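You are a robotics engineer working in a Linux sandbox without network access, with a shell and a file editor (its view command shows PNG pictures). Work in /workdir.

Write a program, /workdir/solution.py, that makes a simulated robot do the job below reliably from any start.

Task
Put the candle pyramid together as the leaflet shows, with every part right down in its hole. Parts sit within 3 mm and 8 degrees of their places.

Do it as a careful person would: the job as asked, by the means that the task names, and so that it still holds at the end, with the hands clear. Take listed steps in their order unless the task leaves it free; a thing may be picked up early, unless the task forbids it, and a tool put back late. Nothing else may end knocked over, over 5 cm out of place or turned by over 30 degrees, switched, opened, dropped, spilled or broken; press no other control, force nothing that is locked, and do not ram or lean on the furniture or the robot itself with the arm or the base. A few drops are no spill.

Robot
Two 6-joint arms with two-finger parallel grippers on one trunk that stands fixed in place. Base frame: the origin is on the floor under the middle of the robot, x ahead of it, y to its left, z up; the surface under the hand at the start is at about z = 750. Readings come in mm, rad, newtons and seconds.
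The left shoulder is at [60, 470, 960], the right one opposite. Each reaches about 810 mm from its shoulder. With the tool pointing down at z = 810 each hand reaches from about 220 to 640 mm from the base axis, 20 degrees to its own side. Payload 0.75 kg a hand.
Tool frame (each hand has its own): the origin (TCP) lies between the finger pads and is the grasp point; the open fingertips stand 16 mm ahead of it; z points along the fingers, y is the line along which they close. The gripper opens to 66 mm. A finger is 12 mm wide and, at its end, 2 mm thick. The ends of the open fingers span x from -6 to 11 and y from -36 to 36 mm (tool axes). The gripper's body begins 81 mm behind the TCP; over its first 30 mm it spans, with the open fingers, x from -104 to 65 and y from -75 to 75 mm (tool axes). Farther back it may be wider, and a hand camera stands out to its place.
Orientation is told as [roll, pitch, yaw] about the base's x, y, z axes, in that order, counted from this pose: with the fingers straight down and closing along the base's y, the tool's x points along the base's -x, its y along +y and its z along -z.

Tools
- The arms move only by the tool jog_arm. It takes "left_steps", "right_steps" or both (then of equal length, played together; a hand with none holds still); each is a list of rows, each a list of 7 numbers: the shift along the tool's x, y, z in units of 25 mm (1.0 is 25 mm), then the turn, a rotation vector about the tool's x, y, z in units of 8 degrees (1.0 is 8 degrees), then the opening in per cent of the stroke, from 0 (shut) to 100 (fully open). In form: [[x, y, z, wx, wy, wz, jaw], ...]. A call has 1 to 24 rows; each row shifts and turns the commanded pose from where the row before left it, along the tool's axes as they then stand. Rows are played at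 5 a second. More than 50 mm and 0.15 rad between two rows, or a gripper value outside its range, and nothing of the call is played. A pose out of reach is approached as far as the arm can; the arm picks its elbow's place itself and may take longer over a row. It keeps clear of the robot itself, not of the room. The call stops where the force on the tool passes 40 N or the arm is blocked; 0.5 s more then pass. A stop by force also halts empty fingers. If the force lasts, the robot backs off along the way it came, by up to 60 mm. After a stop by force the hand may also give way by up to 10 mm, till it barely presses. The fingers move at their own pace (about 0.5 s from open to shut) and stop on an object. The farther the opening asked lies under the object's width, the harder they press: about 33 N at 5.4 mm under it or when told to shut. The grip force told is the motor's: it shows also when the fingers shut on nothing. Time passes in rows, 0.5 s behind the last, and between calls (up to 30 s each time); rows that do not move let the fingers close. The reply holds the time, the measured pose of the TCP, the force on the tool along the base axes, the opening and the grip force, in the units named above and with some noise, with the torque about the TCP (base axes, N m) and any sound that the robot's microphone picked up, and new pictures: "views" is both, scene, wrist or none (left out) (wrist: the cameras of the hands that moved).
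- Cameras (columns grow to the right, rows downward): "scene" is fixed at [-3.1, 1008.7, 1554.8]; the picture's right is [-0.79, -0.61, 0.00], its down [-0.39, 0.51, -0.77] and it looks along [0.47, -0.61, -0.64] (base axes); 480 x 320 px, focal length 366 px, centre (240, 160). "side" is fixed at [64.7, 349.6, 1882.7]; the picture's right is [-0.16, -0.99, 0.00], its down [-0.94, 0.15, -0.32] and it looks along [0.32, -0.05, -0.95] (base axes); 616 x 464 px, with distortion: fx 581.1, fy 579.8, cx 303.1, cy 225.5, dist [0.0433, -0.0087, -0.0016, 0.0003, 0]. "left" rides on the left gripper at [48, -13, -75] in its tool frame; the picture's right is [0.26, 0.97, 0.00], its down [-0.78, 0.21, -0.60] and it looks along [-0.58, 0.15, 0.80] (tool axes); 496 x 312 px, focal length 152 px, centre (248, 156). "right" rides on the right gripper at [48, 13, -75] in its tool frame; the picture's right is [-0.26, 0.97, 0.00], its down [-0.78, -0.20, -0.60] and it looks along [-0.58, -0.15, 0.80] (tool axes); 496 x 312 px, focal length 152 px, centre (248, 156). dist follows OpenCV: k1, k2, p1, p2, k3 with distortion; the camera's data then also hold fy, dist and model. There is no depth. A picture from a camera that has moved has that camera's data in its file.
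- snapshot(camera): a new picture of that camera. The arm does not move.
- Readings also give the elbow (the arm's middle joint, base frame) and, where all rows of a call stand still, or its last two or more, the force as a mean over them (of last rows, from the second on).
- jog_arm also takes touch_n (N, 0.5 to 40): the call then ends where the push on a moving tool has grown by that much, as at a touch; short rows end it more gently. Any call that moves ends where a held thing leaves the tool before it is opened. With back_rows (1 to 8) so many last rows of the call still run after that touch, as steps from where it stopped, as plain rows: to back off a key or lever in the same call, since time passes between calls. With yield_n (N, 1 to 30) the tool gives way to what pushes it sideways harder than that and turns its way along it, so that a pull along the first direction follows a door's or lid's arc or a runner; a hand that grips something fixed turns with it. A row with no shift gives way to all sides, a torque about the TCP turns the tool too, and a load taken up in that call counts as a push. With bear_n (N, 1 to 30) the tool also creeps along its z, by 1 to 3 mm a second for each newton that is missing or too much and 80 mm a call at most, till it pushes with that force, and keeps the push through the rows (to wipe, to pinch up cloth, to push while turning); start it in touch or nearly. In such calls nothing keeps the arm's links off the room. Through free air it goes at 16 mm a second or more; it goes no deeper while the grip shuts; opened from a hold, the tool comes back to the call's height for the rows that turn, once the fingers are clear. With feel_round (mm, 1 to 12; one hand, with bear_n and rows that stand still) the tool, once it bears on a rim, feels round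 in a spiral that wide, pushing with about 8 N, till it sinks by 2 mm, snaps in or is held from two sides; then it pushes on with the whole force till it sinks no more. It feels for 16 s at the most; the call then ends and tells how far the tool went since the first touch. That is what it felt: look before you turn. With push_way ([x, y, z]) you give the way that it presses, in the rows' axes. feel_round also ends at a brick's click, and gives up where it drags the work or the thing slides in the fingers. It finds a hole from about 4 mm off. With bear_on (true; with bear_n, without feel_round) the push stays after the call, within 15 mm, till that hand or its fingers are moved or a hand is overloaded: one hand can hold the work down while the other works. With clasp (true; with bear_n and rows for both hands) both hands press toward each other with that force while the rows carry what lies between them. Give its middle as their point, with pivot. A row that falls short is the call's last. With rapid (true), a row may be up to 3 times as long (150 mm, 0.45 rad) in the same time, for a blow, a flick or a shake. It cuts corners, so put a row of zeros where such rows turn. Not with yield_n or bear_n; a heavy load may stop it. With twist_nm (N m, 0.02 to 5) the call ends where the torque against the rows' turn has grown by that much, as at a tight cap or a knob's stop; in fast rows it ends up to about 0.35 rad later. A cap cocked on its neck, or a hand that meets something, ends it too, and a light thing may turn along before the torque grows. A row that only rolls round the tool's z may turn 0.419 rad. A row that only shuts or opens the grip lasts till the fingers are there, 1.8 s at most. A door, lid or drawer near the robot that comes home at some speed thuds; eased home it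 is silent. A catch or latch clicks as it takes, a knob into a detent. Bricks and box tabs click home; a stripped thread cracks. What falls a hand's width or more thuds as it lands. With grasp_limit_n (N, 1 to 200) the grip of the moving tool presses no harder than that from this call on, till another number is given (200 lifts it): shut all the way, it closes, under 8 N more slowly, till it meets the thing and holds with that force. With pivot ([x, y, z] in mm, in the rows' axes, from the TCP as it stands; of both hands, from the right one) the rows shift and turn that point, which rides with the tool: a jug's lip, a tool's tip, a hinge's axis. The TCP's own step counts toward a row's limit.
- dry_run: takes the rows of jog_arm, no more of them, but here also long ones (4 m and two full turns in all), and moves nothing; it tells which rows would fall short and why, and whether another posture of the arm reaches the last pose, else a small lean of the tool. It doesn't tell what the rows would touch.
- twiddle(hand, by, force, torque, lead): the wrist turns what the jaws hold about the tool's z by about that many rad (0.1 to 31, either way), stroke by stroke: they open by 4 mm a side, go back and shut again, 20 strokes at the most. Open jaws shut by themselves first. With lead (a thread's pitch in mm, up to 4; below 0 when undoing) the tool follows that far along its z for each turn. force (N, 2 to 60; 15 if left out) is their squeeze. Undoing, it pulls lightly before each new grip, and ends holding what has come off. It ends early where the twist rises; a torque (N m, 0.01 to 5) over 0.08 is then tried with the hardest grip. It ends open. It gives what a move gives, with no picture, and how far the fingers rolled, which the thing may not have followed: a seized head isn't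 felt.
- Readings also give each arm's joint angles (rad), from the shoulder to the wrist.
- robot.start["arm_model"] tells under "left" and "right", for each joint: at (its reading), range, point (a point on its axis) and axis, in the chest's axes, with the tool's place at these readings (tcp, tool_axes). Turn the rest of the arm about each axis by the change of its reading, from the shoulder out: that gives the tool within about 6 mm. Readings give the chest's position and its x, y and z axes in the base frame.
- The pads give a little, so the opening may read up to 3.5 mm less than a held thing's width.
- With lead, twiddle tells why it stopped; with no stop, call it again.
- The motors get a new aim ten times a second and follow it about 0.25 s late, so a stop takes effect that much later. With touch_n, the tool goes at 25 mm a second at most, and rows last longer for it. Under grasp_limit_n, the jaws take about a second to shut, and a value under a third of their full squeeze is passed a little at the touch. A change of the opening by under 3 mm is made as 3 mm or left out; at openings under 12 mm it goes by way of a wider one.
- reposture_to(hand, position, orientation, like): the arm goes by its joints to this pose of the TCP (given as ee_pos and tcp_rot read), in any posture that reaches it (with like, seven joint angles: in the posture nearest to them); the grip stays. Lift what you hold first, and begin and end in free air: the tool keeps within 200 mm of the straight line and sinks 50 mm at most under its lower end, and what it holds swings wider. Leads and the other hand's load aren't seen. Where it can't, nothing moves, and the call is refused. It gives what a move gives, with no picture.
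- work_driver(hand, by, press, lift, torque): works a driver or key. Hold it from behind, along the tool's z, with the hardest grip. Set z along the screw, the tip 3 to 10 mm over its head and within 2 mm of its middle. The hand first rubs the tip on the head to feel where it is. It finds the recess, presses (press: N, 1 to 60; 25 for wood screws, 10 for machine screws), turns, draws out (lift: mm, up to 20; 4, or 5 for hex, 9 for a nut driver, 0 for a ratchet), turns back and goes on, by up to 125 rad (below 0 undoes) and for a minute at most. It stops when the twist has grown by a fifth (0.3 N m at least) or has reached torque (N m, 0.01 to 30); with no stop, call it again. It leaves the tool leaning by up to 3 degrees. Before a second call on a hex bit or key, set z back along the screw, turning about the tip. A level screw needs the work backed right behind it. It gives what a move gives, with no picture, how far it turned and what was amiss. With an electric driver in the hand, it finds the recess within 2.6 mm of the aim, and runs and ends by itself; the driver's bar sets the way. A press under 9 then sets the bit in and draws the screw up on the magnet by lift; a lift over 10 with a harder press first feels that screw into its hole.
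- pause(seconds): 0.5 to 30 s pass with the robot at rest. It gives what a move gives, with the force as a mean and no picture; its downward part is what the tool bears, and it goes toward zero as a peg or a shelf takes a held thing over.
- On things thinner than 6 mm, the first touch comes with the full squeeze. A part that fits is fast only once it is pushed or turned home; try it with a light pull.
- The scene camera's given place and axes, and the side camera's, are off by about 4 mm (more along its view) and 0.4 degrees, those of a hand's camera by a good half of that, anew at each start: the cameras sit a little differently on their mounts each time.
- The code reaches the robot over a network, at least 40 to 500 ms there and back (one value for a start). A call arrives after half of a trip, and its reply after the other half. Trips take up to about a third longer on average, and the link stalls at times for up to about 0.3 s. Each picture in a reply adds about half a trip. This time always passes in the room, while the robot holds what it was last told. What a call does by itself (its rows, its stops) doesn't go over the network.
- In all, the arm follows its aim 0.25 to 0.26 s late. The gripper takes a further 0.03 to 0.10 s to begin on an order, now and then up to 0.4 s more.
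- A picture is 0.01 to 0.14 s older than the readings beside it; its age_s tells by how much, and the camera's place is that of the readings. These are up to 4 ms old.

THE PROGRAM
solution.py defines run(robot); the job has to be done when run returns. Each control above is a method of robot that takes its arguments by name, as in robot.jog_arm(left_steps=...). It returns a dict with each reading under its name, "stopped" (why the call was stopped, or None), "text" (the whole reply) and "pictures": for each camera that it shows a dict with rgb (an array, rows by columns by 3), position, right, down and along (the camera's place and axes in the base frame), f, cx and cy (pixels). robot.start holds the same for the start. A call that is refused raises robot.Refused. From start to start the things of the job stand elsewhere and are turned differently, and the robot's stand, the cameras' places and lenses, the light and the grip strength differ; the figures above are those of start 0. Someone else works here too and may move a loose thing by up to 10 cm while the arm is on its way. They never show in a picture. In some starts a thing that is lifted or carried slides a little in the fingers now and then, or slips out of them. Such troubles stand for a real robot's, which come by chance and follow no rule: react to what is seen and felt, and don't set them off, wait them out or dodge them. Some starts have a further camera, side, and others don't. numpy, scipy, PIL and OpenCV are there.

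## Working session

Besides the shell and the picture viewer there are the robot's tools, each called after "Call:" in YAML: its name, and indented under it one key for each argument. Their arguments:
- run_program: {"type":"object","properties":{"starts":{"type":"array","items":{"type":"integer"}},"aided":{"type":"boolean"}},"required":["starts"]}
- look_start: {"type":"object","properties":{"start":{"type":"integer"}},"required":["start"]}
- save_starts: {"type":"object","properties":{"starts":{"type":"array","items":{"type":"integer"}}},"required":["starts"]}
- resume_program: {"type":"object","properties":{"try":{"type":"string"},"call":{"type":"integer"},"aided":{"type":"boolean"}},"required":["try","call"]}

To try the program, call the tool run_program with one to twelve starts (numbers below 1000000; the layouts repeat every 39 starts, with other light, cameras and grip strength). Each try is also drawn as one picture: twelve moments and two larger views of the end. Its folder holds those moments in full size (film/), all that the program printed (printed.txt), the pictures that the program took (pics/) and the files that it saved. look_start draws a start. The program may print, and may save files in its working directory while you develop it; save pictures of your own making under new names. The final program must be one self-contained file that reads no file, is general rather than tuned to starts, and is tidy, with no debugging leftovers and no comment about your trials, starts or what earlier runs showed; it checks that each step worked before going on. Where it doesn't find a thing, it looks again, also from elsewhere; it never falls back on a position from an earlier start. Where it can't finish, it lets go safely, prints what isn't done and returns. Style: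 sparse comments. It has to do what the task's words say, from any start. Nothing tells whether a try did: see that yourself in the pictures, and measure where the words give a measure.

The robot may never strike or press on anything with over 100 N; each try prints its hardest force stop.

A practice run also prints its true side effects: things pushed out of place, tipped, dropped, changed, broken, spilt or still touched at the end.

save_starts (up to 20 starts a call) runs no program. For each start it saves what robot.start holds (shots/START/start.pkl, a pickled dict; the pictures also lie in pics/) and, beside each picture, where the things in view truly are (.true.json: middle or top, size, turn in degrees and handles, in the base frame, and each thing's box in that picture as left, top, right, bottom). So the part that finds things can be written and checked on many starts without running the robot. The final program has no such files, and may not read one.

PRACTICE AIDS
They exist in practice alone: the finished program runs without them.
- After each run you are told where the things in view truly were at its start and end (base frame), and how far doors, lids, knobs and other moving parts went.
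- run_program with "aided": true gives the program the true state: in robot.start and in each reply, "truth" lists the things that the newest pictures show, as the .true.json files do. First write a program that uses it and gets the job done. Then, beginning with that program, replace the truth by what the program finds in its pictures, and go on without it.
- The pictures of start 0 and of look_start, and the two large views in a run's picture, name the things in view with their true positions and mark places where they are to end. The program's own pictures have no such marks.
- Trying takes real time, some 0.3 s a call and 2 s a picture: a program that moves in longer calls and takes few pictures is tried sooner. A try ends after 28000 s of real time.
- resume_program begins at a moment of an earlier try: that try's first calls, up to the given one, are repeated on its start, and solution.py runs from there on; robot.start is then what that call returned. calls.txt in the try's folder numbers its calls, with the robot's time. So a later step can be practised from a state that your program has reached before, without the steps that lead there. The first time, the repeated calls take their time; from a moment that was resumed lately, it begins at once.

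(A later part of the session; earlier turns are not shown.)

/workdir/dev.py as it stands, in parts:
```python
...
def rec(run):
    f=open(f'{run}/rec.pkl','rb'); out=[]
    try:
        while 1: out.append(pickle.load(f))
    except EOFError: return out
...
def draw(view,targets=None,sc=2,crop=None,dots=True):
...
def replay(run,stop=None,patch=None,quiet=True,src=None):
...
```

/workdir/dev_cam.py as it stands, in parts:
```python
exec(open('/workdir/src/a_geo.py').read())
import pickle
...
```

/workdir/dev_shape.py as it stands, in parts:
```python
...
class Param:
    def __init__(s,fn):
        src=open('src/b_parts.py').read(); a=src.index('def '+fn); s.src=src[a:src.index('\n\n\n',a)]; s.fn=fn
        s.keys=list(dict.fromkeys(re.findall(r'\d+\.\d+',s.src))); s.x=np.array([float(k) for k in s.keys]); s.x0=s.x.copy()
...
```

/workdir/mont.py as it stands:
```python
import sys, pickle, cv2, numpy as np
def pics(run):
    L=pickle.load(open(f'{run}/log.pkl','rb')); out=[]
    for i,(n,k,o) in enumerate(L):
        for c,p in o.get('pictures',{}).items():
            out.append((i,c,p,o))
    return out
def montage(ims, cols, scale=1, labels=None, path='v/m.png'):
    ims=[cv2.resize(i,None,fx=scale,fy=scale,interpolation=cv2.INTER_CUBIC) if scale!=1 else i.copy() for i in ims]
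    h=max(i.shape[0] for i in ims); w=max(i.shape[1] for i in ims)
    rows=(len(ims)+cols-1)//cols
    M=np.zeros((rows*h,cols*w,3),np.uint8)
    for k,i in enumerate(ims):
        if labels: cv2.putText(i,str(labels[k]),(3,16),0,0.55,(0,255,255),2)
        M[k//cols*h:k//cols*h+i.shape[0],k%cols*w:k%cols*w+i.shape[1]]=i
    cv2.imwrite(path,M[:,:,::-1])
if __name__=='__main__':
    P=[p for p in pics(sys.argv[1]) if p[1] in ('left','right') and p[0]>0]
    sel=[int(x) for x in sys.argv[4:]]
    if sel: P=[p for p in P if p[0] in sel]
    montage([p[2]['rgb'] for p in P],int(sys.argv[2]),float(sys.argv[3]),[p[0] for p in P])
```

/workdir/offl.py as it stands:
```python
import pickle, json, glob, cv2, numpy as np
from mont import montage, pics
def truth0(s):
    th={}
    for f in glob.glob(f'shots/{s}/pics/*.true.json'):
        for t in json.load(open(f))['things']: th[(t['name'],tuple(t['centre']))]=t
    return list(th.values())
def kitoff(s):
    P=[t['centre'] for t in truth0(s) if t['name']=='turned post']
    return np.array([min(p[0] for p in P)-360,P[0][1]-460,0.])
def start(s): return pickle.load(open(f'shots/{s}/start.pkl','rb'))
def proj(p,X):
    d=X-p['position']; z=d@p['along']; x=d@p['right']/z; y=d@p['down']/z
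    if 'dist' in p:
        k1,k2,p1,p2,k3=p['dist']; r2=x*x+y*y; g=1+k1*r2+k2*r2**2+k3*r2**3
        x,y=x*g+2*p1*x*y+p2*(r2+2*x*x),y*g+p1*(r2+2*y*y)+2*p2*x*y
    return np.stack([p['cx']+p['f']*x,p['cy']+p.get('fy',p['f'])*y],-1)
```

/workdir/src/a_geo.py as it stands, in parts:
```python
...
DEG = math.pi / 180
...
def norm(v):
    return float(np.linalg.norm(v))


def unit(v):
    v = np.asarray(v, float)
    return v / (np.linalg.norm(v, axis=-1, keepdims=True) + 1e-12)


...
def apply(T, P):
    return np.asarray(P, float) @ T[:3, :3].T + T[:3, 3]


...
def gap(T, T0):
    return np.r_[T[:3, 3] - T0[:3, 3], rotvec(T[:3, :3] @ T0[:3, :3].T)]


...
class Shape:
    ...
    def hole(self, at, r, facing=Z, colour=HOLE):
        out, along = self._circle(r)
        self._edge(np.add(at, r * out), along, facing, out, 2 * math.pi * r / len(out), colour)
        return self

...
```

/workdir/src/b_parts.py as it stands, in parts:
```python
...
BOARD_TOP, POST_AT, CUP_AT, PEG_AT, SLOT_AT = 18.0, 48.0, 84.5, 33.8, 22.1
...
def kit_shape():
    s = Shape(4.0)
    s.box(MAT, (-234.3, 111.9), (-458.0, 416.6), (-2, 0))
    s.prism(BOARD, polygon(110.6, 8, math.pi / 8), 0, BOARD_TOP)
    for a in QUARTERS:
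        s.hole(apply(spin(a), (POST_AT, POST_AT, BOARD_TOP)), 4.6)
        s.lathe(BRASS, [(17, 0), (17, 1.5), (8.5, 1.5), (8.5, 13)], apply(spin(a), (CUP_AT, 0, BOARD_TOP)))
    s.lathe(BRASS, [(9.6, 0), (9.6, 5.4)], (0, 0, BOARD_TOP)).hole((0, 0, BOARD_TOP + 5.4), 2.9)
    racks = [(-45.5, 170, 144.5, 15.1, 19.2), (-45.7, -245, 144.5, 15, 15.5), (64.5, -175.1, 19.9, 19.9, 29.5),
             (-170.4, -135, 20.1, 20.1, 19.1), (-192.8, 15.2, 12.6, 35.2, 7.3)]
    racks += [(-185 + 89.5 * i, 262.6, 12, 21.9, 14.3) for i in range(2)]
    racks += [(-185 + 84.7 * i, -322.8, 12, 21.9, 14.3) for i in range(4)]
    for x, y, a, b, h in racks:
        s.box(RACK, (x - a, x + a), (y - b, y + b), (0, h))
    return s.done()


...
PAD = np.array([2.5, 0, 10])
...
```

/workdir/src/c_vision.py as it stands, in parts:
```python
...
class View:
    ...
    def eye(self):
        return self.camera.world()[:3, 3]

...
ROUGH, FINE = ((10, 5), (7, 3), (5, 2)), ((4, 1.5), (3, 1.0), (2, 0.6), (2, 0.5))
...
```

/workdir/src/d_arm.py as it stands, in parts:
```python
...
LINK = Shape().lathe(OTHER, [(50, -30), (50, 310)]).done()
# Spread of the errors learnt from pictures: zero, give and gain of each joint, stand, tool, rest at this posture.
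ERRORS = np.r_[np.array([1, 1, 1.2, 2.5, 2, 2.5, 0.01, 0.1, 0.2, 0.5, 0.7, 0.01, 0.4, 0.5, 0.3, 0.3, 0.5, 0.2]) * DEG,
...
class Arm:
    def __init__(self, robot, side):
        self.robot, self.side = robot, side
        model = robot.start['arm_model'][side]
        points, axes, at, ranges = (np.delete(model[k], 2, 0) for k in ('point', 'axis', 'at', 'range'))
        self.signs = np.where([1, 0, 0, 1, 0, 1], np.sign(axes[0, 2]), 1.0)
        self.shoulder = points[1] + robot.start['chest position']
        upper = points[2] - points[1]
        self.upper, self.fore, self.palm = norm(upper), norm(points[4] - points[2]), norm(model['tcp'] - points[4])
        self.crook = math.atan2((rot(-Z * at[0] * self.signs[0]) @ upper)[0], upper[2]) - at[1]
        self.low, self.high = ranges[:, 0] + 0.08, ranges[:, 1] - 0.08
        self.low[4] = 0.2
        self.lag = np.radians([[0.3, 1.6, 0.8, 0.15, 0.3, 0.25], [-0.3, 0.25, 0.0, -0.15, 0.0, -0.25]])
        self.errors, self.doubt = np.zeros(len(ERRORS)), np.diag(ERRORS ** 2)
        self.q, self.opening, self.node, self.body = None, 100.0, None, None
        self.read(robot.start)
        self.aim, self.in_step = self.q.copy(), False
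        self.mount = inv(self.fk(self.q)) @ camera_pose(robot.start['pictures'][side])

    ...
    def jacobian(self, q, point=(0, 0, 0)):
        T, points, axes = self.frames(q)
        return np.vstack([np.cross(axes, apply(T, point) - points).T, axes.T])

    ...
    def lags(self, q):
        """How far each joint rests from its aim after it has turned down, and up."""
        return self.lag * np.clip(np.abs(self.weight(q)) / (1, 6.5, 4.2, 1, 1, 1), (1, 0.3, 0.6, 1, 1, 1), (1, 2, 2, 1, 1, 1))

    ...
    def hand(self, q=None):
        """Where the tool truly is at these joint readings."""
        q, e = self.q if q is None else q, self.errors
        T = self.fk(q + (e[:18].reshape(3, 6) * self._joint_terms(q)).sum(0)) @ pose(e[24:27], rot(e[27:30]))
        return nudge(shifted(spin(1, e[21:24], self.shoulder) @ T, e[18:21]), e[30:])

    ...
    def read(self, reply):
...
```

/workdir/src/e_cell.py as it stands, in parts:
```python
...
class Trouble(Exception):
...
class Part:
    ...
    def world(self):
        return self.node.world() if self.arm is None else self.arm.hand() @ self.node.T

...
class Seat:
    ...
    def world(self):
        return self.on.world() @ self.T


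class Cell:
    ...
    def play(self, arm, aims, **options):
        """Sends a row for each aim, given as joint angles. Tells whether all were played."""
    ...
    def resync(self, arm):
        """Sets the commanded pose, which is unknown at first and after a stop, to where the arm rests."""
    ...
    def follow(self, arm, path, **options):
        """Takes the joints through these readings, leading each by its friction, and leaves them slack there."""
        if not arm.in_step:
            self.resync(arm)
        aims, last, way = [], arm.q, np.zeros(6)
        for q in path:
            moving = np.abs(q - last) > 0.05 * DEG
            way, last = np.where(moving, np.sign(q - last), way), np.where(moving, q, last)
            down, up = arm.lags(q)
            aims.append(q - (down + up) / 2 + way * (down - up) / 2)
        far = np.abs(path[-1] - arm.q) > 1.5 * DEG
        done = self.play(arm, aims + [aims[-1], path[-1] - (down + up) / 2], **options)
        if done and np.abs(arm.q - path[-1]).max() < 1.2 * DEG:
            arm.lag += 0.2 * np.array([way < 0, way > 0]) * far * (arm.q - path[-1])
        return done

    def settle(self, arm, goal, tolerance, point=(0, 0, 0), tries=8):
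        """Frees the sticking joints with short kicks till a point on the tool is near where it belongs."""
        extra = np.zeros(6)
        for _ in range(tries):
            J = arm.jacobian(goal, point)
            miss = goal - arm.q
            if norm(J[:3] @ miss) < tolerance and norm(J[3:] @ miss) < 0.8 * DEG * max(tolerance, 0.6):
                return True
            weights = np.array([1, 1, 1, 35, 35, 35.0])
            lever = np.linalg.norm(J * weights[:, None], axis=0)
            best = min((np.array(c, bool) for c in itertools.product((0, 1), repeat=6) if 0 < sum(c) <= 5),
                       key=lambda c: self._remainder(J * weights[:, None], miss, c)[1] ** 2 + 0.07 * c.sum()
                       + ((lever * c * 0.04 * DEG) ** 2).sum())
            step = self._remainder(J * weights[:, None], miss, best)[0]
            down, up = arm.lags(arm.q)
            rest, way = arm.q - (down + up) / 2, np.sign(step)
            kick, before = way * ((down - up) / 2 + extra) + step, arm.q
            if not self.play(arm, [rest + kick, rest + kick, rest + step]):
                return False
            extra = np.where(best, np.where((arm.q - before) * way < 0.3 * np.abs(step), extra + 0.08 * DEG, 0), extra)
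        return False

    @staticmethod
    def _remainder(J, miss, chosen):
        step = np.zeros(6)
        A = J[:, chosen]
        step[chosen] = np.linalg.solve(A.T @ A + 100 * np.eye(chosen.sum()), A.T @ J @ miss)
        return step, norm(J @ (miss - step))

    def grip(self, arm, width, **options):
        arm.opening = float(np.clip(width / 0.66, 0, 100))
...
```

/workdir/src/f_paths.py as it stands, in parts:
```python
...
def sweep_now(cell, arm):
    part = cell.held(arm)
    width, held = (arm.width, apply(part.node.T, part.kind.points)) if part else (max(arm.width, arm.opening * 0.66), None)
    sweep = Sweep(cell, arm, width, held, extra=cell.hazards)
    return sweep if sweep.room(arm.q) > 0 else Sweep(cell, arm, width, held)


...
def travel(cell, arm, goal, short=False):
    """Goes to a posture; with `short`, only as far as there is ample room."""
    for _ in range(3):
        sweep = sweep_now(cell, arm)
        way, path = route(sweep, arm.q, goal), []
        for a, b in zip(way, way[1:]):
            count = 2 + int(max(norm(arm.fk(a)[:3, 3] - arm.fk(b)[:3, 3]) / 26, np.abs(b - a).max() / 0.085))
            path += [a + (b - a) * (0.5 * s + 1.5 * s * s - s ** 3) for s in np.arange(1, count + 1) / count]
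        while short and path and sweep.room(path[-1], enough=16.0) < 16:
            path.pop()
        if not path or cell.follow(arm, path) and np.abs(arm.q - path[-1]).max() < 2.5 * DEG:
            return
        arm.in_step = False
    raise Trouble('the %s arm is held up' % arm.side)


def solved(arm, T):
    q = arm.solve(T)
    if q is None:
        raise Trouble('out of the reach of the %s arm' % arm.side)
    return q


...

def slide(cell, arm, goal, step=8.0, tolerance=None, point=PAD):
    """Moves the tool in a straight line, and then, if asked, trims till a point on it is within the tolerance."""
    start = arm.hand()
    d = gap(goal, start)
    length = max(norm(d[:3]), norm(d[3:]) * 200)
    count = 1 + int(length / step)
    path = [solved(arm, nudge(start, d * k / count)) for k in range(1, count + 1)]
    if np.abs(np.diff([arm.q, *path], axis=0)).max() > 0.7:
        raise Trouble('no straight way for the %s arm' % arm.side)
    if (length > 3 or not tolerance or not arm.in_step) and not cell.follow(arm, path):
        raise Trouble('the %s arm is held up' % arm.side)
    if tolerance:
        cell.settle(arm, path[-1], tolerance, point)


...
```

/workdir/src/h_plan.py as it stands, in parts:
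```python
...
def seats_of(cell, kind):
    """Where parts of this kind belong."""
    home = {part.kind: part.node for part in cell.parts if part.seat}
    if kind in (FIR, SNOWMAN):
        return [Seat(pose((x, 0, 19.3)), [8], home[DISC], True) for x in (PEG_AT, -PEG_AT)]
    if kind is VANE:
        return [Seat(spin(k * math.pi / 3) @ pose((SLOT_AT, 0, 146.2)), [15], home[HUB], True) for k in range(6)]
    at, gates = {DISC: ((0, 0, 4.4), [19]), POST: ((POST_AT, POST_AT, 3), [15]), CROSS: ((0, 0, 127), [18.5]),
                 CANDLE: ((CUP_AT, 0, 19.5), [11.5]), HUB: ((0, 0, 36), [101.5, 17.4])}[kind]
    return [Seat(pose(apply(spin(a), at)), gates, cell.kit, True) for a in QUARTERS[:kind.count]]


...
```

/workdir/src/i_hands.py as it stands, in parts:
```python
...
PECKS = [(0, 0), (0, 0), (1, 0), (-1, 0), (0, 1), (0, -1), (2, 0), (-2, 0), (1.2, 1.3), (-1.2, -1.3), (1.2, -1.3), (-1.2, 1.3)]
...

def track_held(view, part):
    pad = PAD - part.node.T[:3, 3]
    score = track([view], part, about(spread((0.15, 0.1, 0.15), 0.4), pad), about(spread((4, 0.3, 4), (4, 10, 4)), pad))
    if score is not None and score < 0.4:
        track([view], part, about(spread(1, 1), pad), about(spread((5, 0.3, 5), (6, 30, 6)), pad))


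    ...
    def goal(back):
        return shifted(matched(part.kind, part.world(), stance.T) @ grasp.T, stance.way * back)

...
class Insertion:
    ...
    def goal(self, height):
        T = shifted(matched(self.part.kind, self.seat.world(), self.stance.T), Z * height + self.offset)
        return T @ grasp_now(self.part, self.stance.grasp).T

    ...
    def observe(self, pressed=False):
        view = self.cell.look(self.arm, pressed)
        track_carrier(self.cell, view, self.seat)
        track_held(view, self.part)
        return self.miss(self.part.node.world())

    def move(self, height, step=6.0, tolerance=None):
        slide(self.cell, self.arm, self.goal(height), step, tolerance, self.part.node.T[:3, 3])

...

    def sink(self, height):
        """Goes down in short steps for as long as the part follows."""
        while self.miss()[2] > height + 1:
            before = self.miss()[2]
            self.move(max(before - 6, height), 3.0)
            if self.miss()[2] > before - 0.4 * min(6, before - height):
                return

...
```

View /workdir/v/m.png

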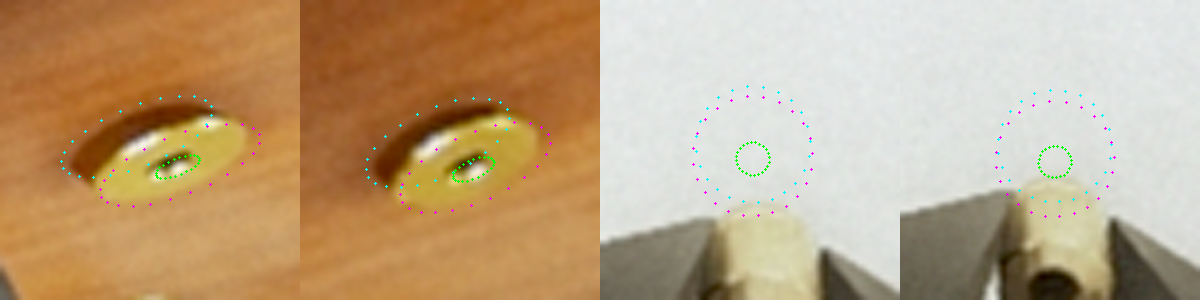

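```bash
cd /workdir && python - <<'EOF'
def sub(path,*pairs):
    s=open(path).read()
    for a,b in pairs:
        assert a in s,(path,a)
        s=s.replace(a,b)
    open(path,'w').write(s)
open('ed.py','w').write('''def sub(path,*pairs):
    path='/workdir/'+path; s=open(path).read()
    for a,b in pairs:
        assert a in s,(path,a)
        s=s.replace(a,b)
    open(path,'w').write(s)
def between(path,a,b,new):
    path='/workdir/'+path; s=open(path).read(); i=s.index(a); j=s.index(b,i+1) if b else len(s)
    open(path,'w').write(s[:i]+new+s[j:])
''')
from ed import *
sub('src/b_parts.py',("[(9.6, 0), (9.6, 5.4)], (0, 0, BOARD_TOP)).hole((0, 0, BOARD_TOP + 5.4), 2.9)","[(10.8, 0), (10.8, 6)], (0, 0, BOARD_TOP)).hole((0, 0, BOARD_TOP + 6), 3.0)"),("BOARD_TOP)), 4.6)","BOARD_TOP)), 4.9)")) if False else None
sub('src/a_geo.py') 
import glob
for f in glob.glob('src/*.py'):
    s=open(f).read()
    s=s.replace("[(9.6, 0), (9.6, 5.4)], (0, 0, BOARD_TOP)).hole((0, 0, BOARD_TOP + 5.4), 2.9)","[(10.8, 0), (10.8, 6)], (0, 0, BOARD_TOP)).hole((0, 0, BOARD_TOP + 6), 3.0)").replace("BOARD_TOP)), 4.6)","BOARD_TOP)), 4.9)")
    open(f,'w').write(s)
sub('src/h_plan.py',("DISC: ((0, 0, 4.4), [19])","DISC: ((0, 0, 6.9), [18.7])"),("HUB: ((0, 0, 36), [101.5, 17.4])","HUB: ((0, 0, 38.5), [99, 17.4])"))
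sub('src/d_arm.py',("        self.lag = np.radians([[0.3, 1.6, 0.8, 0.15, 0.3, 0.25], [-0.3, 0.25, 0.0, -0.15, 0.0, -0.25]])\n","        self.lag = LAG.copy()\n"),
 ("# Spread of the errors","# How far each joint rests from its aim after it has turned down, and up; and how far that may differ.\nLAG = np.radians([[0.32, 1.6, 0.9, 0.13, 0.2, 0.25], [-0.27, 0.25, 0.1, -0.11, -0.07, -0.18]])\nLAG_RANGE = np.radians([0.15, 0.6, 0.35, 0.08, 0.12, 0.12])\n# Spread of the errors"),
 ('''        """How far each joint rests from its aim after it has turned down, and up."""\n''',''))
sub('src/e_cell.py',("            arm.lag += 0.2 * np.array([way < 0, way > 0]) * far * (arm.q - path[-1])\n","            arm.lag += 0.15 * np.array([way < 0, way > 0]) * far * (arm.q - path[-1])\n            arm.lag = np.clip(arm.lag, LAG - LAG_RANGE, LAG + LAG_RANGE)\n"))
between('src/e_cell.py','    def settle(','    @staticmethod','''    def settle(self, arm, goal, tolerance, point, loose=np.zeros(3)):
        """Frees the sticking joints with short kicks till a point on the tool is in place; `loose` matters less."""
        J, extra = arm.jacobian(goal, point), np.zeros(6)
        J = np.vstack([(np.eye(3) - 0.75 * np.outer(loose, loose)) @ J[:3], 35 * J[3:]])
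        for _ in range(8):
            miss = goal - arm.q
            if norm(J[:3] @ miss) < tolerance and norm(J[3:] @ miss) < max(tolerance / 2, 0.4):
                return
            best = min((np.array(c, bool) for c in itertools.product((0, 1), repeat=6) if 0 < sum(c) <= 5),
                       key=lambda c: self._remainder(J, miss, c)[1] ** 2 + 0.07 * c.sum() + ((J * c * 0.06 * DEG) ** 2).sum())
            step = self._remainder(J, miss, best)[0]
            down, up = arm.lags(arm.q)
            rest, way = arm.q - (down + up) / 2, np.sign(step)
            kick, before = way * ((down - up) / 2 + extra) + step, arm.q
            if not self.play(arm, [rest + kick, rest + kick, rest + step]):
                raise Trouble('the %s arm is held up' % arm.side)
            extra = np.where(best, np.where((arm.q - before) * way < 0.3 * np.abs(step), extra + 0.08 * DEG, 0), extra)

''')
sub('src/f_paths.py',("""    for _ in range(3):
        sweep = sweep_now(cell, arm)
""","""    for _ in range(3):
        cell.resync(arm)
        sweep = sweep_now(cell, arm)
"""),("            return\n        arm.in_step = False\n","            return\n"),
("tolerance=None, point=PAD):","tolerance=None, point=PAD, loose=np.zeros(3)):"),("tolerance, point)\n","tolerance, point, loose)\n"))
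between('src/i_hands.py','    def move(self','    def sink(','''    def move(self, height, step=6.0):
        slide(self.cell, self.arm, self.goal(height), step)

    def aim(self, gate):
        """Holds the tip where turning the shoulder alone takes it through the rim; gives that turn for each mm."""
        for _ in range(4):
            q, tip = solved(self.arm, self.goal(gate - 0.5)), self.part.node.T[:3, 3]
            arc = self.arm.jacobian(q, tip)[:3, 1]
            slide(self.cell, self.arm, self.arm.hand(q + SHOULDER * 3.5 / arc[2]), 4.0, 0.45, tip, unit(arc))
            miss = self.observe()
            if norm((miss + arc * (gate - 0.5 - miss[2]) / arc[2])[:2]) < 0.6 and 1 < miss[2] - gate < 5.5:
                break
        return SHOULDER / -arc[2]

    def enter(self, gate):
        ahead = unit((self.seat.world()[:3, 3] - apply(self.arm.hand(), self.arm.mount[:3, 3])) * (1, 1, 0))
        for a, b in PECKS:
            self.offset = a * ahead + b * np.cross(Z, ahead)
            down, start = self.aim(gate), self.arm.q
            length = self.miss()[2] - gate + 5
            self.cell.follow(self.arm, [start + down * length * share for share in (0.3, 0.65, 1)])
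            if self.observe(True)[2] < gate - 2.5:
                return
            self.cell.follow(self.arm, [start - down])
        raise Trouble('the %s does not go in' % self.part.kind.name)

''')
sub('src/i_hands.py',("PECKS =","SHOULDER = np.eye(6)[1]\nPECKS ="))
EOF
sh build.sh x6.py dev_trace.py dev_log.py
```

```text
(no output)
```

Call:
run_program:
  starts: [22]
  aided: true

```text
start 22: the program crashed; ended at 835 s after 529 calls; force stops 0; side effects: none; picture: runs/018_start22/film.png
truly, at the start (base frame, mm): snow disc middle [355.0, 155.0, 787.0], turned -90.0 degrees; wooden fir middle [380.0, 382.0, 794.0], turned -167.0 degrees; wooden snowman middle [370.0, 302.0, 793.0], turned 32.0 degrees; turned post middle [360.0, 460.0, 838.0], turned -90.0 degrees; pyramid candle middle [360.0, 45.0, 797.0], turned -90.0 degrees; turned post middle [440.0, 460.0, 838.0], turned -90.0 degrees; pyramid candle middle [440.0, 45.0, 797.0], turned -90.0 degrees; turned post middle [520.0, 460.0, 838.0], turned -90.0 degrees; pyramid candle middle [520.0, 45.0, 797.0], turned -90.0 degrees; turned post middle [600.0, 460.0, 838.0], turned -90.0 degrees; pyramid candle middle [600.0, 45.0, 797.0], turned -90.0 degrees; cross frame middle [553.0, 608.0, 767.0], turned 81.0 degrees; hub shaft middle [589.0, 113.0, 848.0], turned -90.0 degrees; wooden vane middle [340.0, 594.0, 777.0], turned 90.0 degrees; wooden vane middle [430.0, 594.0, 777.0], turned 90.0 degrees; wooden vane middle [340.0, -75.0, 777.0], turned -90.0 degrees
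truly, at the end (base frame, mm): snow disc middle [526.0, 291.0, 793.0], turned -66.0 degrees; wooden fir middle [539.0, 260.0, 821.0], turned 73.0 degrees; wooden snowman middle [417.0, 196.0, 775.0], turned -113.0 degrees; turned post middle [360.0, 460.0, 838.0], turned -90.0 degrees; pyramid candle middle [360.0, 45.0, 797.0], turned -90.0 degrees; turned post middle [440.0, 460.0, 838.0], turned -90.0 degrees; pyramid candle middle [440.0, 45.0, 797.0], turned -90.0 degrees; turned post middle [487.0, 363.0, 790.0], turned -102.0 degrees; pyramid candle middle [520.0, 45.0, 797.0], turned -90.0 degrees; turned post middle [409.0, 174.0, 770.0], turned 65.0 degrees; pyramid candle middle [600.0, 45.0, 797.0], turned -90.0 degrees; cross frame middle [553.0, 608.0, 767.0], turned 81.0 degrees; hub shaft middle [588.0, 112.0, 848.0], turned -91.0 degrees; wooden vane middle [340.0, 594.0, 777.0], turned 90.0 degrees; wooden vane middle [430.0, 594.0, 777.0], turned 90.0 degrees; wooden vane middle [340.0, -75.0, 777.0], turned -90.0 degrees
parts 19
Traceback (most recent call last):
  File "solution.py", line 1826, in run
    _run(robot if type(robot).__name__ == 'Replay' else _Rec(robot))
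    ~~~~^^^^^^^^^^^^^^^^^^^^^^^^^^^^^^^^^^^^^^^^^^^^^^^^^^^^^^^^^^^^
  File "solution.py", line 1763, in run
    seated(c, [c.look(L)], p, seat)
    ~~~~~~^^^^^^^^^^^^^^^^^^^^^^^^^
  File "solution.py", line 1785, in g
    try: r = f(*a, **k)
             ~^^^^^^^^^
  File "solution.py", line 1723, in seated
    raise Lost(part)
<run_path>.Lost: the post is not where it was
```

```bash
cd /workdir && cat runs/018_start22/trace.txt
```

```text
  29 == take snow disc left at [-170,-135,1] tilt 2 grasp [0,0,40] 0 tool 2 open 35.8 cost 0.28 t 49.8
  44 taken w 14.7 inhand [0.3,-0,-0.6,0.1,0.2,0] s 0.79
  44 -- leave final [0,-0,7] tool 0 open 35.8 cost 0.27
  47   obs [1.1,1,33.1] rd 33.07 tilt 0.1 s 0.81
  52   obs [1.1,-0.3,21.7] rd 21.74 tilt 0.2 s 0.8
  54   pressed [-0.2,-0.1,12] rd 12.75 tilt 0.6 s 0.81
  57   sunk [-0.5,0.3,-0.4] F [-3.3,1.2,3.9]
  60 seated [-0.1,0.2,-0] tilt 0.6 s 0.84
  61 == take fir left at [-145,92,-0] tilt 0 grasp [0,0,36] 20 tool 20 open 41.6 cost 0.4 t 114.7
  73 taken w 20.4 inhand [0.5,0.2,0.1,-0.5,2.1,0.2] s 0.77
  73 -- leave final [17,-29,26] tool 20 open 41.6 cost 0.03
  77   obs [-2.1,0.4,21.2] rd 21.18 tilt 1.1 s 0.76
  87   obs [0,-0,9.7] rd 9.7 tilt 1.2 s 0.76
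  93   obs [1.1,-0,10.8] rd 10.84 tilt 1.5 s 0.76
  95   pressed [0.2,0.4,3.7] rd 3.71 tilt 0.9 s 0.76
  97   sunk [0.1,-1.1,-0.6] F [1.4,-1.3,1.8]
 100 seated [0.2,0,0.2] tilt 0.1 s 0.73
 100 == take snowman left at [-155,12,1] tilt 1 grasp [0,0,44] 10 tool 10 open 40.8 cost 0 t 186.1
 110 taken w 19.5 inhand [0.4,0.2,0.2,-1.2,-0,0.2] s 0.87
 110 -- leave final [-14,31,25] tool 11 open 40.8 cost 0.01
 113   obs [0,0.1,23.6] rd 23.56 tilt 0.5 s 0.73
 116   obs [0,0.2,10.3] rd 10.35 tilt 0.8 s 0.76
 125   obs [1.7,-0.2,10.9] rd 10.9 tilt 1.2 s 0.77
 129   obs [1.2,0.3,10.2] rd 10.25 tilt 0.6 s 0.76
 133   obs [1.2,-0.6,10.4] rd 10.37 tilt 0.6 s 0.76
 135   pressed [0.8,-0.3,6.7] rd 6.59 tilt 0.4 s 0.76
 146   obs [2.4,1.2,10.1] rd 10.06 tilt 2 s 0.78
 155   obs [1.5,-0.2,10.4] rd 10.39 tilt 2.1 s 0.79
 157   pressed [-1,0,3.4] rd 3.57 tilt 1.8 s 0.76
 159   sunk [0.3,0.8,-0.9] F [-0.3,-0.8,0.9]
 162 seated [0.1,0,-1.1] tilt 2.2 s 0.9
 162 == take post left at [74,170,5] tilt 1 grasp [0,0,118] 20 tool 19 open 38.2 cost 0 t 281.5
 182 taken w 15.1 inhand [0.9,-0.1,-0.9,0.3,-0.2,-0.1] s 0.77
 182 -- leave final [48,-48,3] tool 20 open 38.2 cost 0.02
 185   obs [-2.3,-2.6,31.4] rd 31.4 tilt 0.4 s 0.72
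 195   obs [1.7,-1.8,18.5] rd 18.51 tilt 0.6 s 0.71
 204   obs [0.9,-0.7,17.6] rd 17.58 tilt 0.5 s 0.74
 206   pressed [0.9,-1.5,17.4] rd 17.15 tilt 0.4 s 0.73
 216   obs [1.2,-0.9,19.6] rd 19.59 tilt 0.3 s 0.74
 218   pressed [-2.1,0.3,9.8] rd 10.13 tilt 1 s 0.74
 220   sunk [3.4,-1.5,2.8] F [-0.4,0.7,3.5]
 223 seated [-0.1,-0,-0.1] tilt 0.5 s 0.88
 223 == take post left at [-6,170,5] tilt 0 grasp [0,0,118] 20 tool 20 open 38.2 cost 0.01 t 377.8
 237 taken w 15.1 inhand [0.4,0.1,0.2,-0.2,1.6,0.1] s 0.75
 237 -- leave final [48,48,3] tool 20 open 38.2 cost 0.03
 240   obs [-0.8,-1.4,32.8] rd 32.84 tilt 0.1 s 0.7
 250   obs [0.5,-0.2,19.1] rd 19.11 tilt 0.2 s 0.67
 259   obs [1,-0.6,17.9] rd 17.93 tilt 0.3 s 0.71
 261   pressed [-0.3,-0.8,19.5] rd 19.25 tilt 1.1 s 0.77
 272   obs [3.2,-1.3,19.7] rd 19.67 tilt 1.1 s 0.74
 281   obs [2.4,-0.7,19.5] rd 19.53 tilt 1.4 s 0.76
 291   obs [3.8,-1.1,19.7] rd 19.67 tilt 1.4 s 0.74
 301   obs [4.5,-0.9,20.3] rd 20.28 tilt 2.6 s 0.75
 303   pressed [4.8,-1,20.3] rd 19.86 tilt 1.9 s 0.72
 314   obs [1.1,-1.2,19.9] rd 19.86 tilt 0.8 s 0.75 off [1,0]
 323   obs [3.6,-2.2,20] rd 19.98 tilt 1.6 s 0.73 off [1,0]
 333   obs [2.7,-1.1,19.8] rd 19.76 tilt 0.7 s 0.76 off [1,0]
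 342   obs [2.6,-1.7,19.9] rd 19.85 tilt 1.6 s 0.74 off [1,0]
 344   pressed [3.3,-1.9,19.8] rd 19.4 tilt 0.9 s 0.69 off [1,0]
 355   obs [4.4,-1,20] rd 20.02 tilt 2.1 s 0.69 off [-1,-0]
 365   obs [4.8,-0.7,19.1] rd 19.12 tilt 2.3 s 0.72 off [-1,-0]
 371   obs [2,-1.1,19.2] rd 19.2 tilt 1.4 s 0.75 off [-1,-0]
 381   obs [2.2,-1.8,19.2] rd 19.17 tilt 1.4 s 0.63 off [-1,-0]
 383   pressed [5,-1.9,19.3] rd 19.23 tilt 1.7 s 0.76 off [-1,-0]
 394   obs [1.5,-1.3,19.4] rd 19.36 tilt 1.2 s 0.76 off [-0,1]
 403   obs [3.5,-1.6,19.3] rd 19.28 tilt 1.6 s 0.76 off [-0,1]
 409   obs [1.8,-0.8,19.4] rd 19.38 tilt 1.1 s 0.77 off [-0,1]
 411   pressed [2.5,-0.9,19.7] rd 19.15 tilt 0.7 s 0.72 off [-0,1]
 422   obs [1.7,-0.3,19.5] rd 19.47 tilt 1 s 0.76 off [0,-1]
 424   pressed [1.9,-0.6,19.6] rd 19.25 tilt 0.6 s 0.76 off [0,-1]
 435   obs [0.6,-1,19.3] rd 19.32 tilt 0.9 s 0.75 off [2,0]
 444   obs [1.8,-1.1,19.3] rd 19.27 tilt 0.7 s 0.76 off [2,0]
 453   obs [3.2,-0.8,19.3] rd 19.28 tilt 2.1 s 0.74 off [2,0]
 463   obs [1.9,0.3,19.5] rd 19.45 tilt 0.8 s 0.77 off [2,0]
 465   pressed [1.8,-0,19.5] rd 19.21 tilt 0.5 s 0.74 off [2,0]
 476   obs [2.4,0.8,19.2] rd 19.22 tilt 1.3 s 0.75 off [-2,-0]
 486   obs [2.1,-0.3,19.3] rd 19.25 tilt 1.1 s 0.76 off [-2,-0]
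 488   pressed [2.5,-0.3,19.3] rd 19.35 tilt 0.6 s 0.74 off [-2,-0]
 499   obs [-5.5,-0.8,19.1] rd 19.09 tilt 1.6 s 0.74 off [1.2,1.3]
 503   obs [-3.6,0.3,19] rd 19.02 tilt 1.6 s 0.74 off [1.2,1.3]
 513   obs [-5.1,0,23] rd 23.01 tilt 2.7 s 0.67 off [1.2,1.3]
 523   obs [-5.4,-0.5,17.4] rd 17.44 tilt 1.9 s 0.65 off [1.2,1.3]
 525   pressed [-4.5,-0.8,7.3] rd 7.17 tilt 0.5 s 0.69 off [1.2,1.3]
 526   sunk [-0,-2,5.5] F [-2.3,0.6,2.2]
 529 ! seated the post is not where it was
```

```bash
cd /workdir && cat > show.py <<'EOF'
exec(open('dev.py').read())
# show.py run calls [scale] [crop]: wrist views at these calls, with the model as it stood after the look was used
run=sys.argv[1]; want=[int(x) for x in sys.argv[2].split(',')]; sc=float(sys.argv[3]) if len(sys.argv)>3 else 1
crop=eval(sys.argv[4]) if len(sys.argv)>4 else None; ims=[]; labs=[]; pend=[]
def patch(G):
    ol=G['Cell'].look; oc=G['Cell'].call
    for k in ('Edges','ROOM','LINK','PALM'): globals()[k]=G[k]
    def look(c,arm,*a):
        v=ol(c,arm,*a)
        if G['ROBOT'].n in want: pend.append((G['ROBOT'].n,v))
        return v
    def call(c,*a,**k):
        flush(); return oc(c,*a,**k)
    G['Cell'].look=look; G['Cell'].call=call
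def flush():
    while pend:
        n,v=pend.pop(); ims.append(draw(v,sc=sc,crop=crop,dots=not os.environ.get('RAW'))); labs.append(n)
replay(run,max(want),patch); flush()
montage(ims,max(1,min(len(ims),int(1500//ims[0].shape[1]))),labels=labs)
EOF
python - <<'EOF'
exec(open('/workdir/dev.py').read())
R=rec('/workdir/runs/018_start22'); print([i for i,(n,k,o) in enumerate(R) if n=='snapshot' and i>200])
EOF
python show.py runs/018_start22 223,237,240,261,525,529 1
```

```text
[204, 206, 216, 218, 223, 226, 228, 234, 237, 240, 250, 259, 261, 272, 281, 291, 301, 303, 314, 323, 333, 342, 344, 355, 365, 371, 381, 383, 394, 403, 409, 411, 422, 424, 435, 444, 453, 463, 465, 476, 486, 488, 499, 503, 513, 523, 525, 529]
ended by Lost('the post is not where it was')
```

View /workdir/v/m.png

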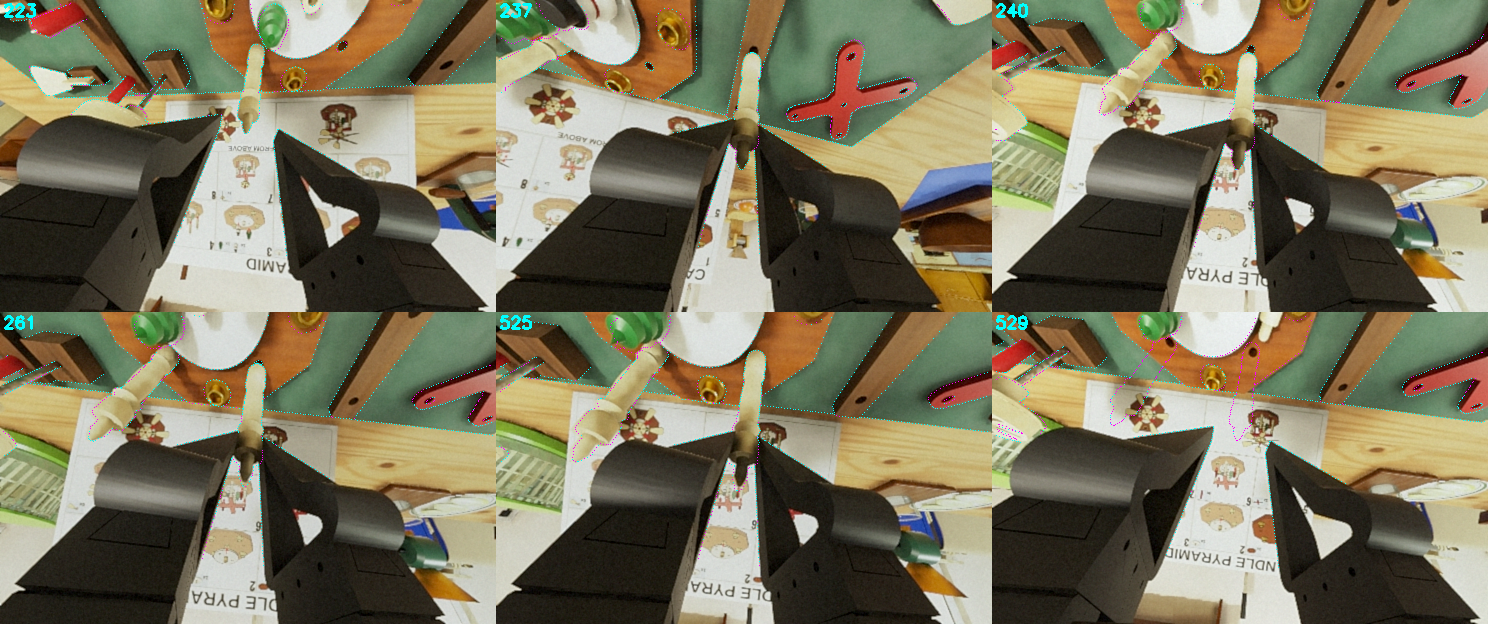

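```bash
cd /workdir && python show.py runs/018_start22 240,261,488,499,513,525 2.5 "(70,0,270,190)"; python - <<'EOF'
exec(open('/workdir/dev.py').read())
R=rec('/workdir/runs/018_start22')
for i in list(range(251,262))+list(range(523,529)):
    n,k,o=R[i]; print(i,n,np.array(o['left_ee_pos']),np.array(o['left_force']),o['left_gripper_width'],[l for l in o['text'].split('\n') if 'sound' in l.lower() or 'heard' in l.lower()])
EOF
```

```text
251 jog_arm [572.3 336.  914.1] [ 0.1  0.2 -0.8] 15.1 []
252 jog_arm [571.8 336.  913.9] [ 0.   0.1 -0.3] 15.1 []
253 jog_arm [573.  336.7 914.4] [0.9 0.4 0.5] 15.1 []
254 jog_arm [570.3 337.1 912.3] [-0.7 -0.9 -1. ] 15.1 []
255 jog_arm [572.9 336.5 913.6] [ 1.6  0.4 -0.4] 15.1 []
256 jog_arm [571.4 336.9 913. ] [ 0.7 -0.5  0. ] 15.1 []
257 jog_arm [572.1 336.4 913.5] [-0.1 -0.2 -0.7] 15.1 []
258 jog_arm [572.1 336.4 913.5] [ 0.  -1.1 -0.1] 15.1 []Traceback (most recent call last):
  File "<stdin>", line 4, in <module>
KeyError: 'left_ee_pos'
```

View /workdir/v/m.png

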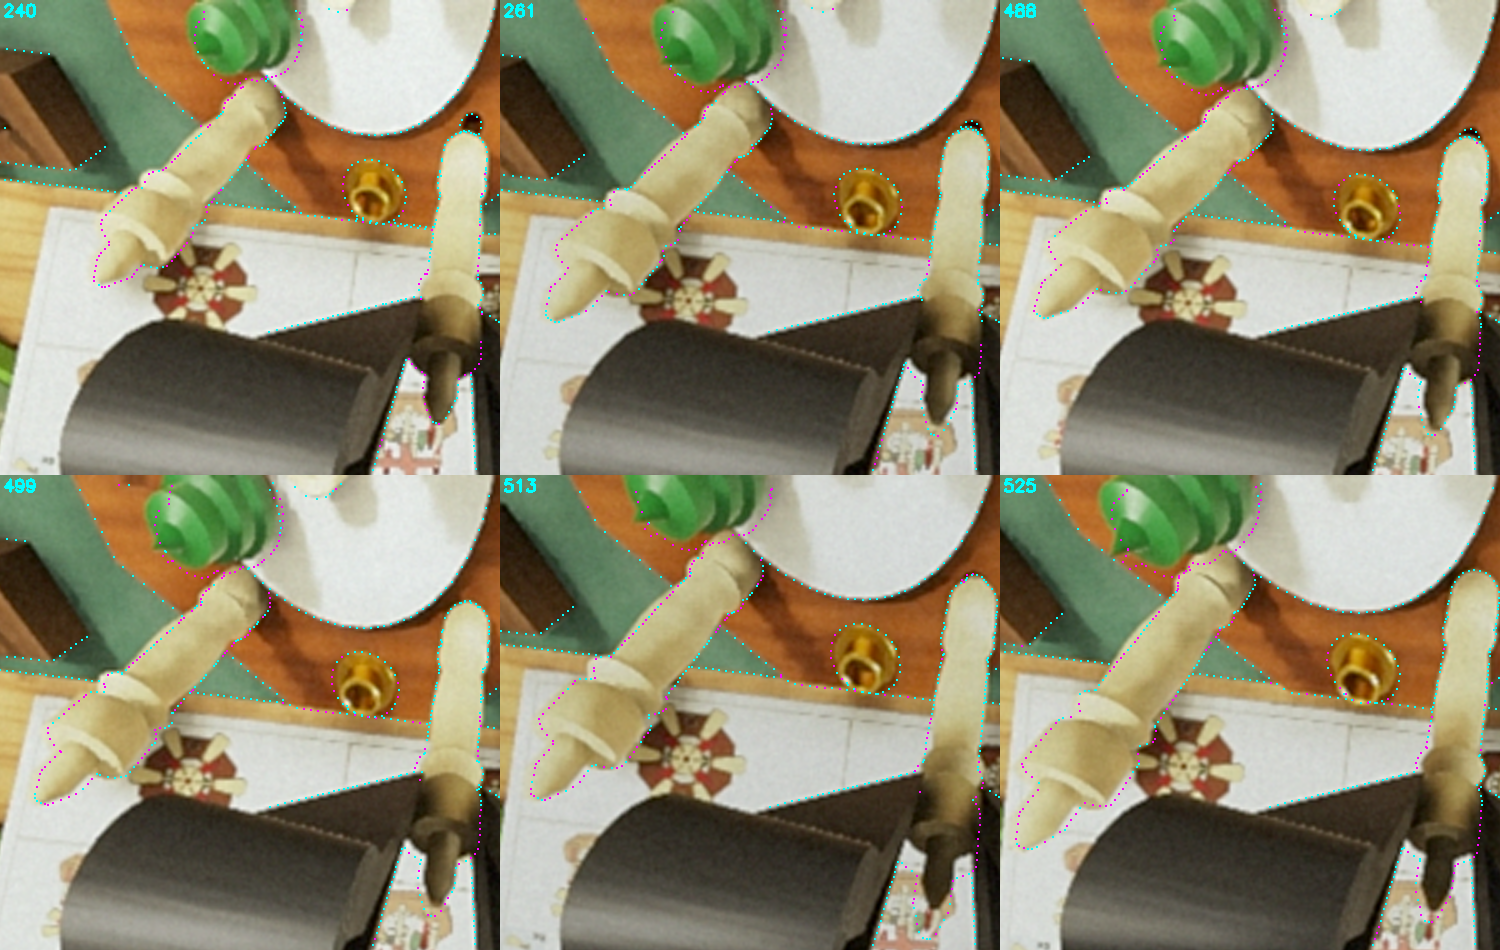

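```bash
cd /workdir && cat > t39.py <<'EOF'
exec(open('dev.py').read())
run=sys.argv[1]; want=[int(x) for x in sys.argv[2].split(',')]; OUT=[]
def patch(G):
    ot=G['track_held']
    def th(v,p):
        ot(v,p)
        if G['ROBOT'].n in want:
            fit,support,spread,about=G['fit'],G['support'],G['spread'],G['about']; T0=p.node.T; s0=support([v],[p.node]); c=v.bodies[0]
            cov=about(spread(6,6),PAD-T0[:3,3]); C=fit([v],[p.node],{p.node:(T0,cov)},ROUGH[2:]+FINE+FINE)[p.node]; s1=support([v],[p.node])
            d=(p.node.world()[:3,3]-(p.node.parent.world()@T0)[:3,3]); dr=gap(p.node.T,T0)[3:]/DEG; p.node.T=T0
            H0=v.hand.T; fit([v],[c],{v.hand:(H0,spread(6,2))},FINE+FINE); dh=(v.hand.T@T0)[:3,3]-(H0@T0)[:3,3]; v.hand.T=H0
            OUT.append(f"{G['ROBOT'].n} s {s0[0]:.2f}->{s1[0]:.2f} n {s1[1]} tip moves {d} rot {dr} sd {np.sqrt(np.diag(C))[:3]} | free hand: tip moves {dh} kit s {v.score:.2f}")
    G['track_held']=th
replay(run,max(want),patch); print('\n'.join(OUT))
EOF
python t39.py runs/018_start22 47,52,77,87,113,116,182,185,195,206,237,240,250,261,303,424,488,525; python - <<'EOF'
exec(open('/workdir/dev.py').read())
R=rec('/workdir/runs/018_start22')
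for i in list(range(520,530)):
    n,k,o=R[i]
    if 'left_force' in o: print(i,n,np.array(o['left_ee_pos']),np.array(o['left_force']),o['left_gripper_width'],[l for l in o['text'].split('\n') if not l.startswith(('left','right','chest','time'))])
    else: print(i,[(t['name'][-4:],t['centre'],t['tilt']) for t in o.get('truth',[]) if t['name'][-4:] in('post','wman',' fir') and t['centre'][1]<450])
EOF
```

```text
47 s 0.81->0.80 n 123 tip moves [-0.01 -0.02  0.05] rot [-0.04  0.01 -0.21] sd [0.17 0.13 0.19] | free hand: tip moves [0.14 0.1  0.06] kit s 0.79
52 s 0.80->0.81 n 123 tip moves [ 0.02 -0.    0.05] rot [-0.09 -0.04 -2.35] sd [0.16 0.13 0.19] | free hand: tip moves [-0.29 -0.28 -0.25] kit s 0.75
77 s 0.76->0.82 n 85 tip moves [ 0.85 -0.12 -1.07] rot [ 0.06 -0.28 -0.02] sd [0.43 0.26 0.75] | free hand: tip moves [-1.44 -0.21 -0.05] kit s 0.77
87 s 0.76->0.79 n 85 tip moves [ 0.42 -0.03 -0.78] rot [ 0.06  0.32 -0.02] sd [0.41 0.29 0.74] | free hand: tip moves [-1.86 -0.12  0.2 ] kit s 0.75
113 s 0.73->0.76 n 44 tip moves [ 0.22  0.74 -0.05] rot [-0.71  0.11  0.13] sd [1.97 0.54 0.85] | free hand: tip moves [0.22 0.15 0.02] kit s 0.81
116 s 0.76->0.77 n 35 tip moves [ 1.14  0.54 -0.15] rot [-0.79 -0.82  0.12] sd [3.61 1.85 0.93] | free hand: tip moves [-0.02  0.26  0.1 ] kit s 0.82
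182 s 0.77->0.77 n 122 tip moves [-0.64 -0.04  2.1 ] rot [-0.24 -0.45  0.11] sd [0.3  0.22 1.07] | free hand: tip moves [ 0.32  0.02 -1.07] kit s 0.75
185 s 0.72->0.73 n 120 tip moves [-0.87  0.24  2.65] rot [-0.13 -0.21  0.06] sd [0.3  0.21 0.96] | free hand: tip moves [0.14 0.24 0.15] kit s 0.83
195 s 0.71->0.75 n 123 tip moves [-1.03  0.26  3.2 ] rot [-0.24 -0.69  0.11] sd [0.29 0.21 0.99] | free hand: tip moves [ 0.09 -0.07  0.03] kit s 0.86
206 s 0.73->0.78 n 122 tip moves [-1.07  0.3   2.79] rot [-0.26 -0.64  0.13] sd [0.29 0.21 0.94] | free hand: tip moves [ 0.04 -0.02  0.01] kit s 0.84
237 s 0.75->0.81 n 110 tip moves [ 0.03  0.05 -0.42] rot [ 0.06  0.68 -0.02] sd [0.29 0.23 0.85] | free hand: tip moves [ 0.04  0.01 -0.04] kit s 0.88
240 s 0.70->0.73 n 117 tip moves [-1.02  0.23  3.  ] rot [-0.36 -0.2   0.14] sd [0.28 0.2  1.03] | free hand: tip moves [ 0.45 -0.18  0.36] kit s 0.86
250 s 0.67->0.74 n 120 tip moves [-1.57  0.11  4.04] rot [-0.11  0.21  0.05] sd [0.3  0.21 0.91] | free hand: tip moves [ 0.1  -0.26  0.39] kit s 0.88
261 s 0.77->0.77 n 119 tip moves [-0.03 -0.02  0.13] rot [ 0.02 -0.06 -0.01] sd [0.3  0.21 0.84] | free hand: tip moves [ 0.05 -0.08  0.09] kit s 0.88
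303 s 0.72->0.74 n 116 tip moves [-0.69  0.09  0.61] rot [-0.08  0.04  0.03] sd [0.3  0.22 1.01] | free hand: tip moves [ 0.05 -0.02  0.03] kit s 0.87
424 s 0.76->0.76 n 110 tip moves [-0.38  0.03  0.07] rot [-0.    0.13  0.  ] sd [0.32 0.22 1.03] | free hand: tip moves [ 0.06 -0.1   0.23] kit s 0.84
488 s 0.74->0.72 n 116 tip moves [-0.66  0.06  0.74] rot [ 0.05  0.33 -0.02] sd [0.3  0.23 1.  ] | free hand: tip moves [ 0.03 -0.08  0.06] kit s 0.86
525 s 0.69->0.69 n 131 tip moves [ 0.01 -0.02 -0.08] rot [ 0.04  0.09 -0.02] sd [0.33 0.21 0.79] | free hand: tip moves [-0.01 -0.01  0.01] kit s 0.88
520 jog_arm [572.8 338.1 905.6] [ 0.7 -0.9  0.3] 14.9 []
521 jog_arm [572.8 338.1 905.6] [ 0.8  0.  -1.1] 14.9 []
522 jog_arm [572.7 337.9 905.7] [ 1.   0.5 -0.8] 14.9 []
523 [(' fir', [538.0, 259.0, 821.0], 0), ('wman', [510.0, 322.0, 820.0], 0), ('post', [575.0, 338.0, 848.0], 2), ('post', [572.0, 242.0, 838.0], 0)]
524 jog_arm [571.1 337.7 897.8] [ 1.3  0.6 -0.7] 14.9 []
525 [(' fir', [538.0, 259.0, 821.0], 0), ('wman', [510.0, 322.0, 820.0], 0), ('post', [573.0, 338.0, 840.0], 1), ('post', [572.0, 242.0, 838.0], 0)]
526 jog_arm [573.9 338.  896.6] [-2.3  0.6  2.2] 14.9 []
527 jog_arm [574.1 338.2 896.7] [-0.4  1.6 -0.4] 38.0 []
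528 jog_arm [559.8 341.1 935.1] [ 1.1 -0.9  0.5] 38.0 []
529 [(' fir', [539.0, 260.0, 821.0], 0), ('wman', [417.0, 196.0, 775.0], 95), ('post', [487.0, 363.0, 790.0], 90), ('post', [409.0, 174.0, 770.0], 90)]
```

```bash
cd /workdir && ls runs/018_start22/film | tail -5; tail -6 runs/018_start22/calls.txt; python - <<'EOF'
import cv2,glob
from mont import montage
fs=sorted(glob.glob('runs/018_start22/film/*'))
ims=[cv2.imread(f)[:,:,::-1] for f in fs[-3:]]; print([i.shape for i in ims])
montage([cv2.resize(i,(int(i.shape[1]*380/i.shape[0]),380)) for i in ims],3)
EOF
```

```text
07_380s.png
08_523s.png
09_612s.png
10_716s.png
11_835s.png
524 826.5 s jog_arm
525 826.9 s snapshot
526 829.2 s jog_arm
527 830.9 s jog_arm
528 833.7 s jog_arm
529 834.1 s snapshot
[(400, 640, 3), (400, 640, 3), (400, 640, 3)]
```

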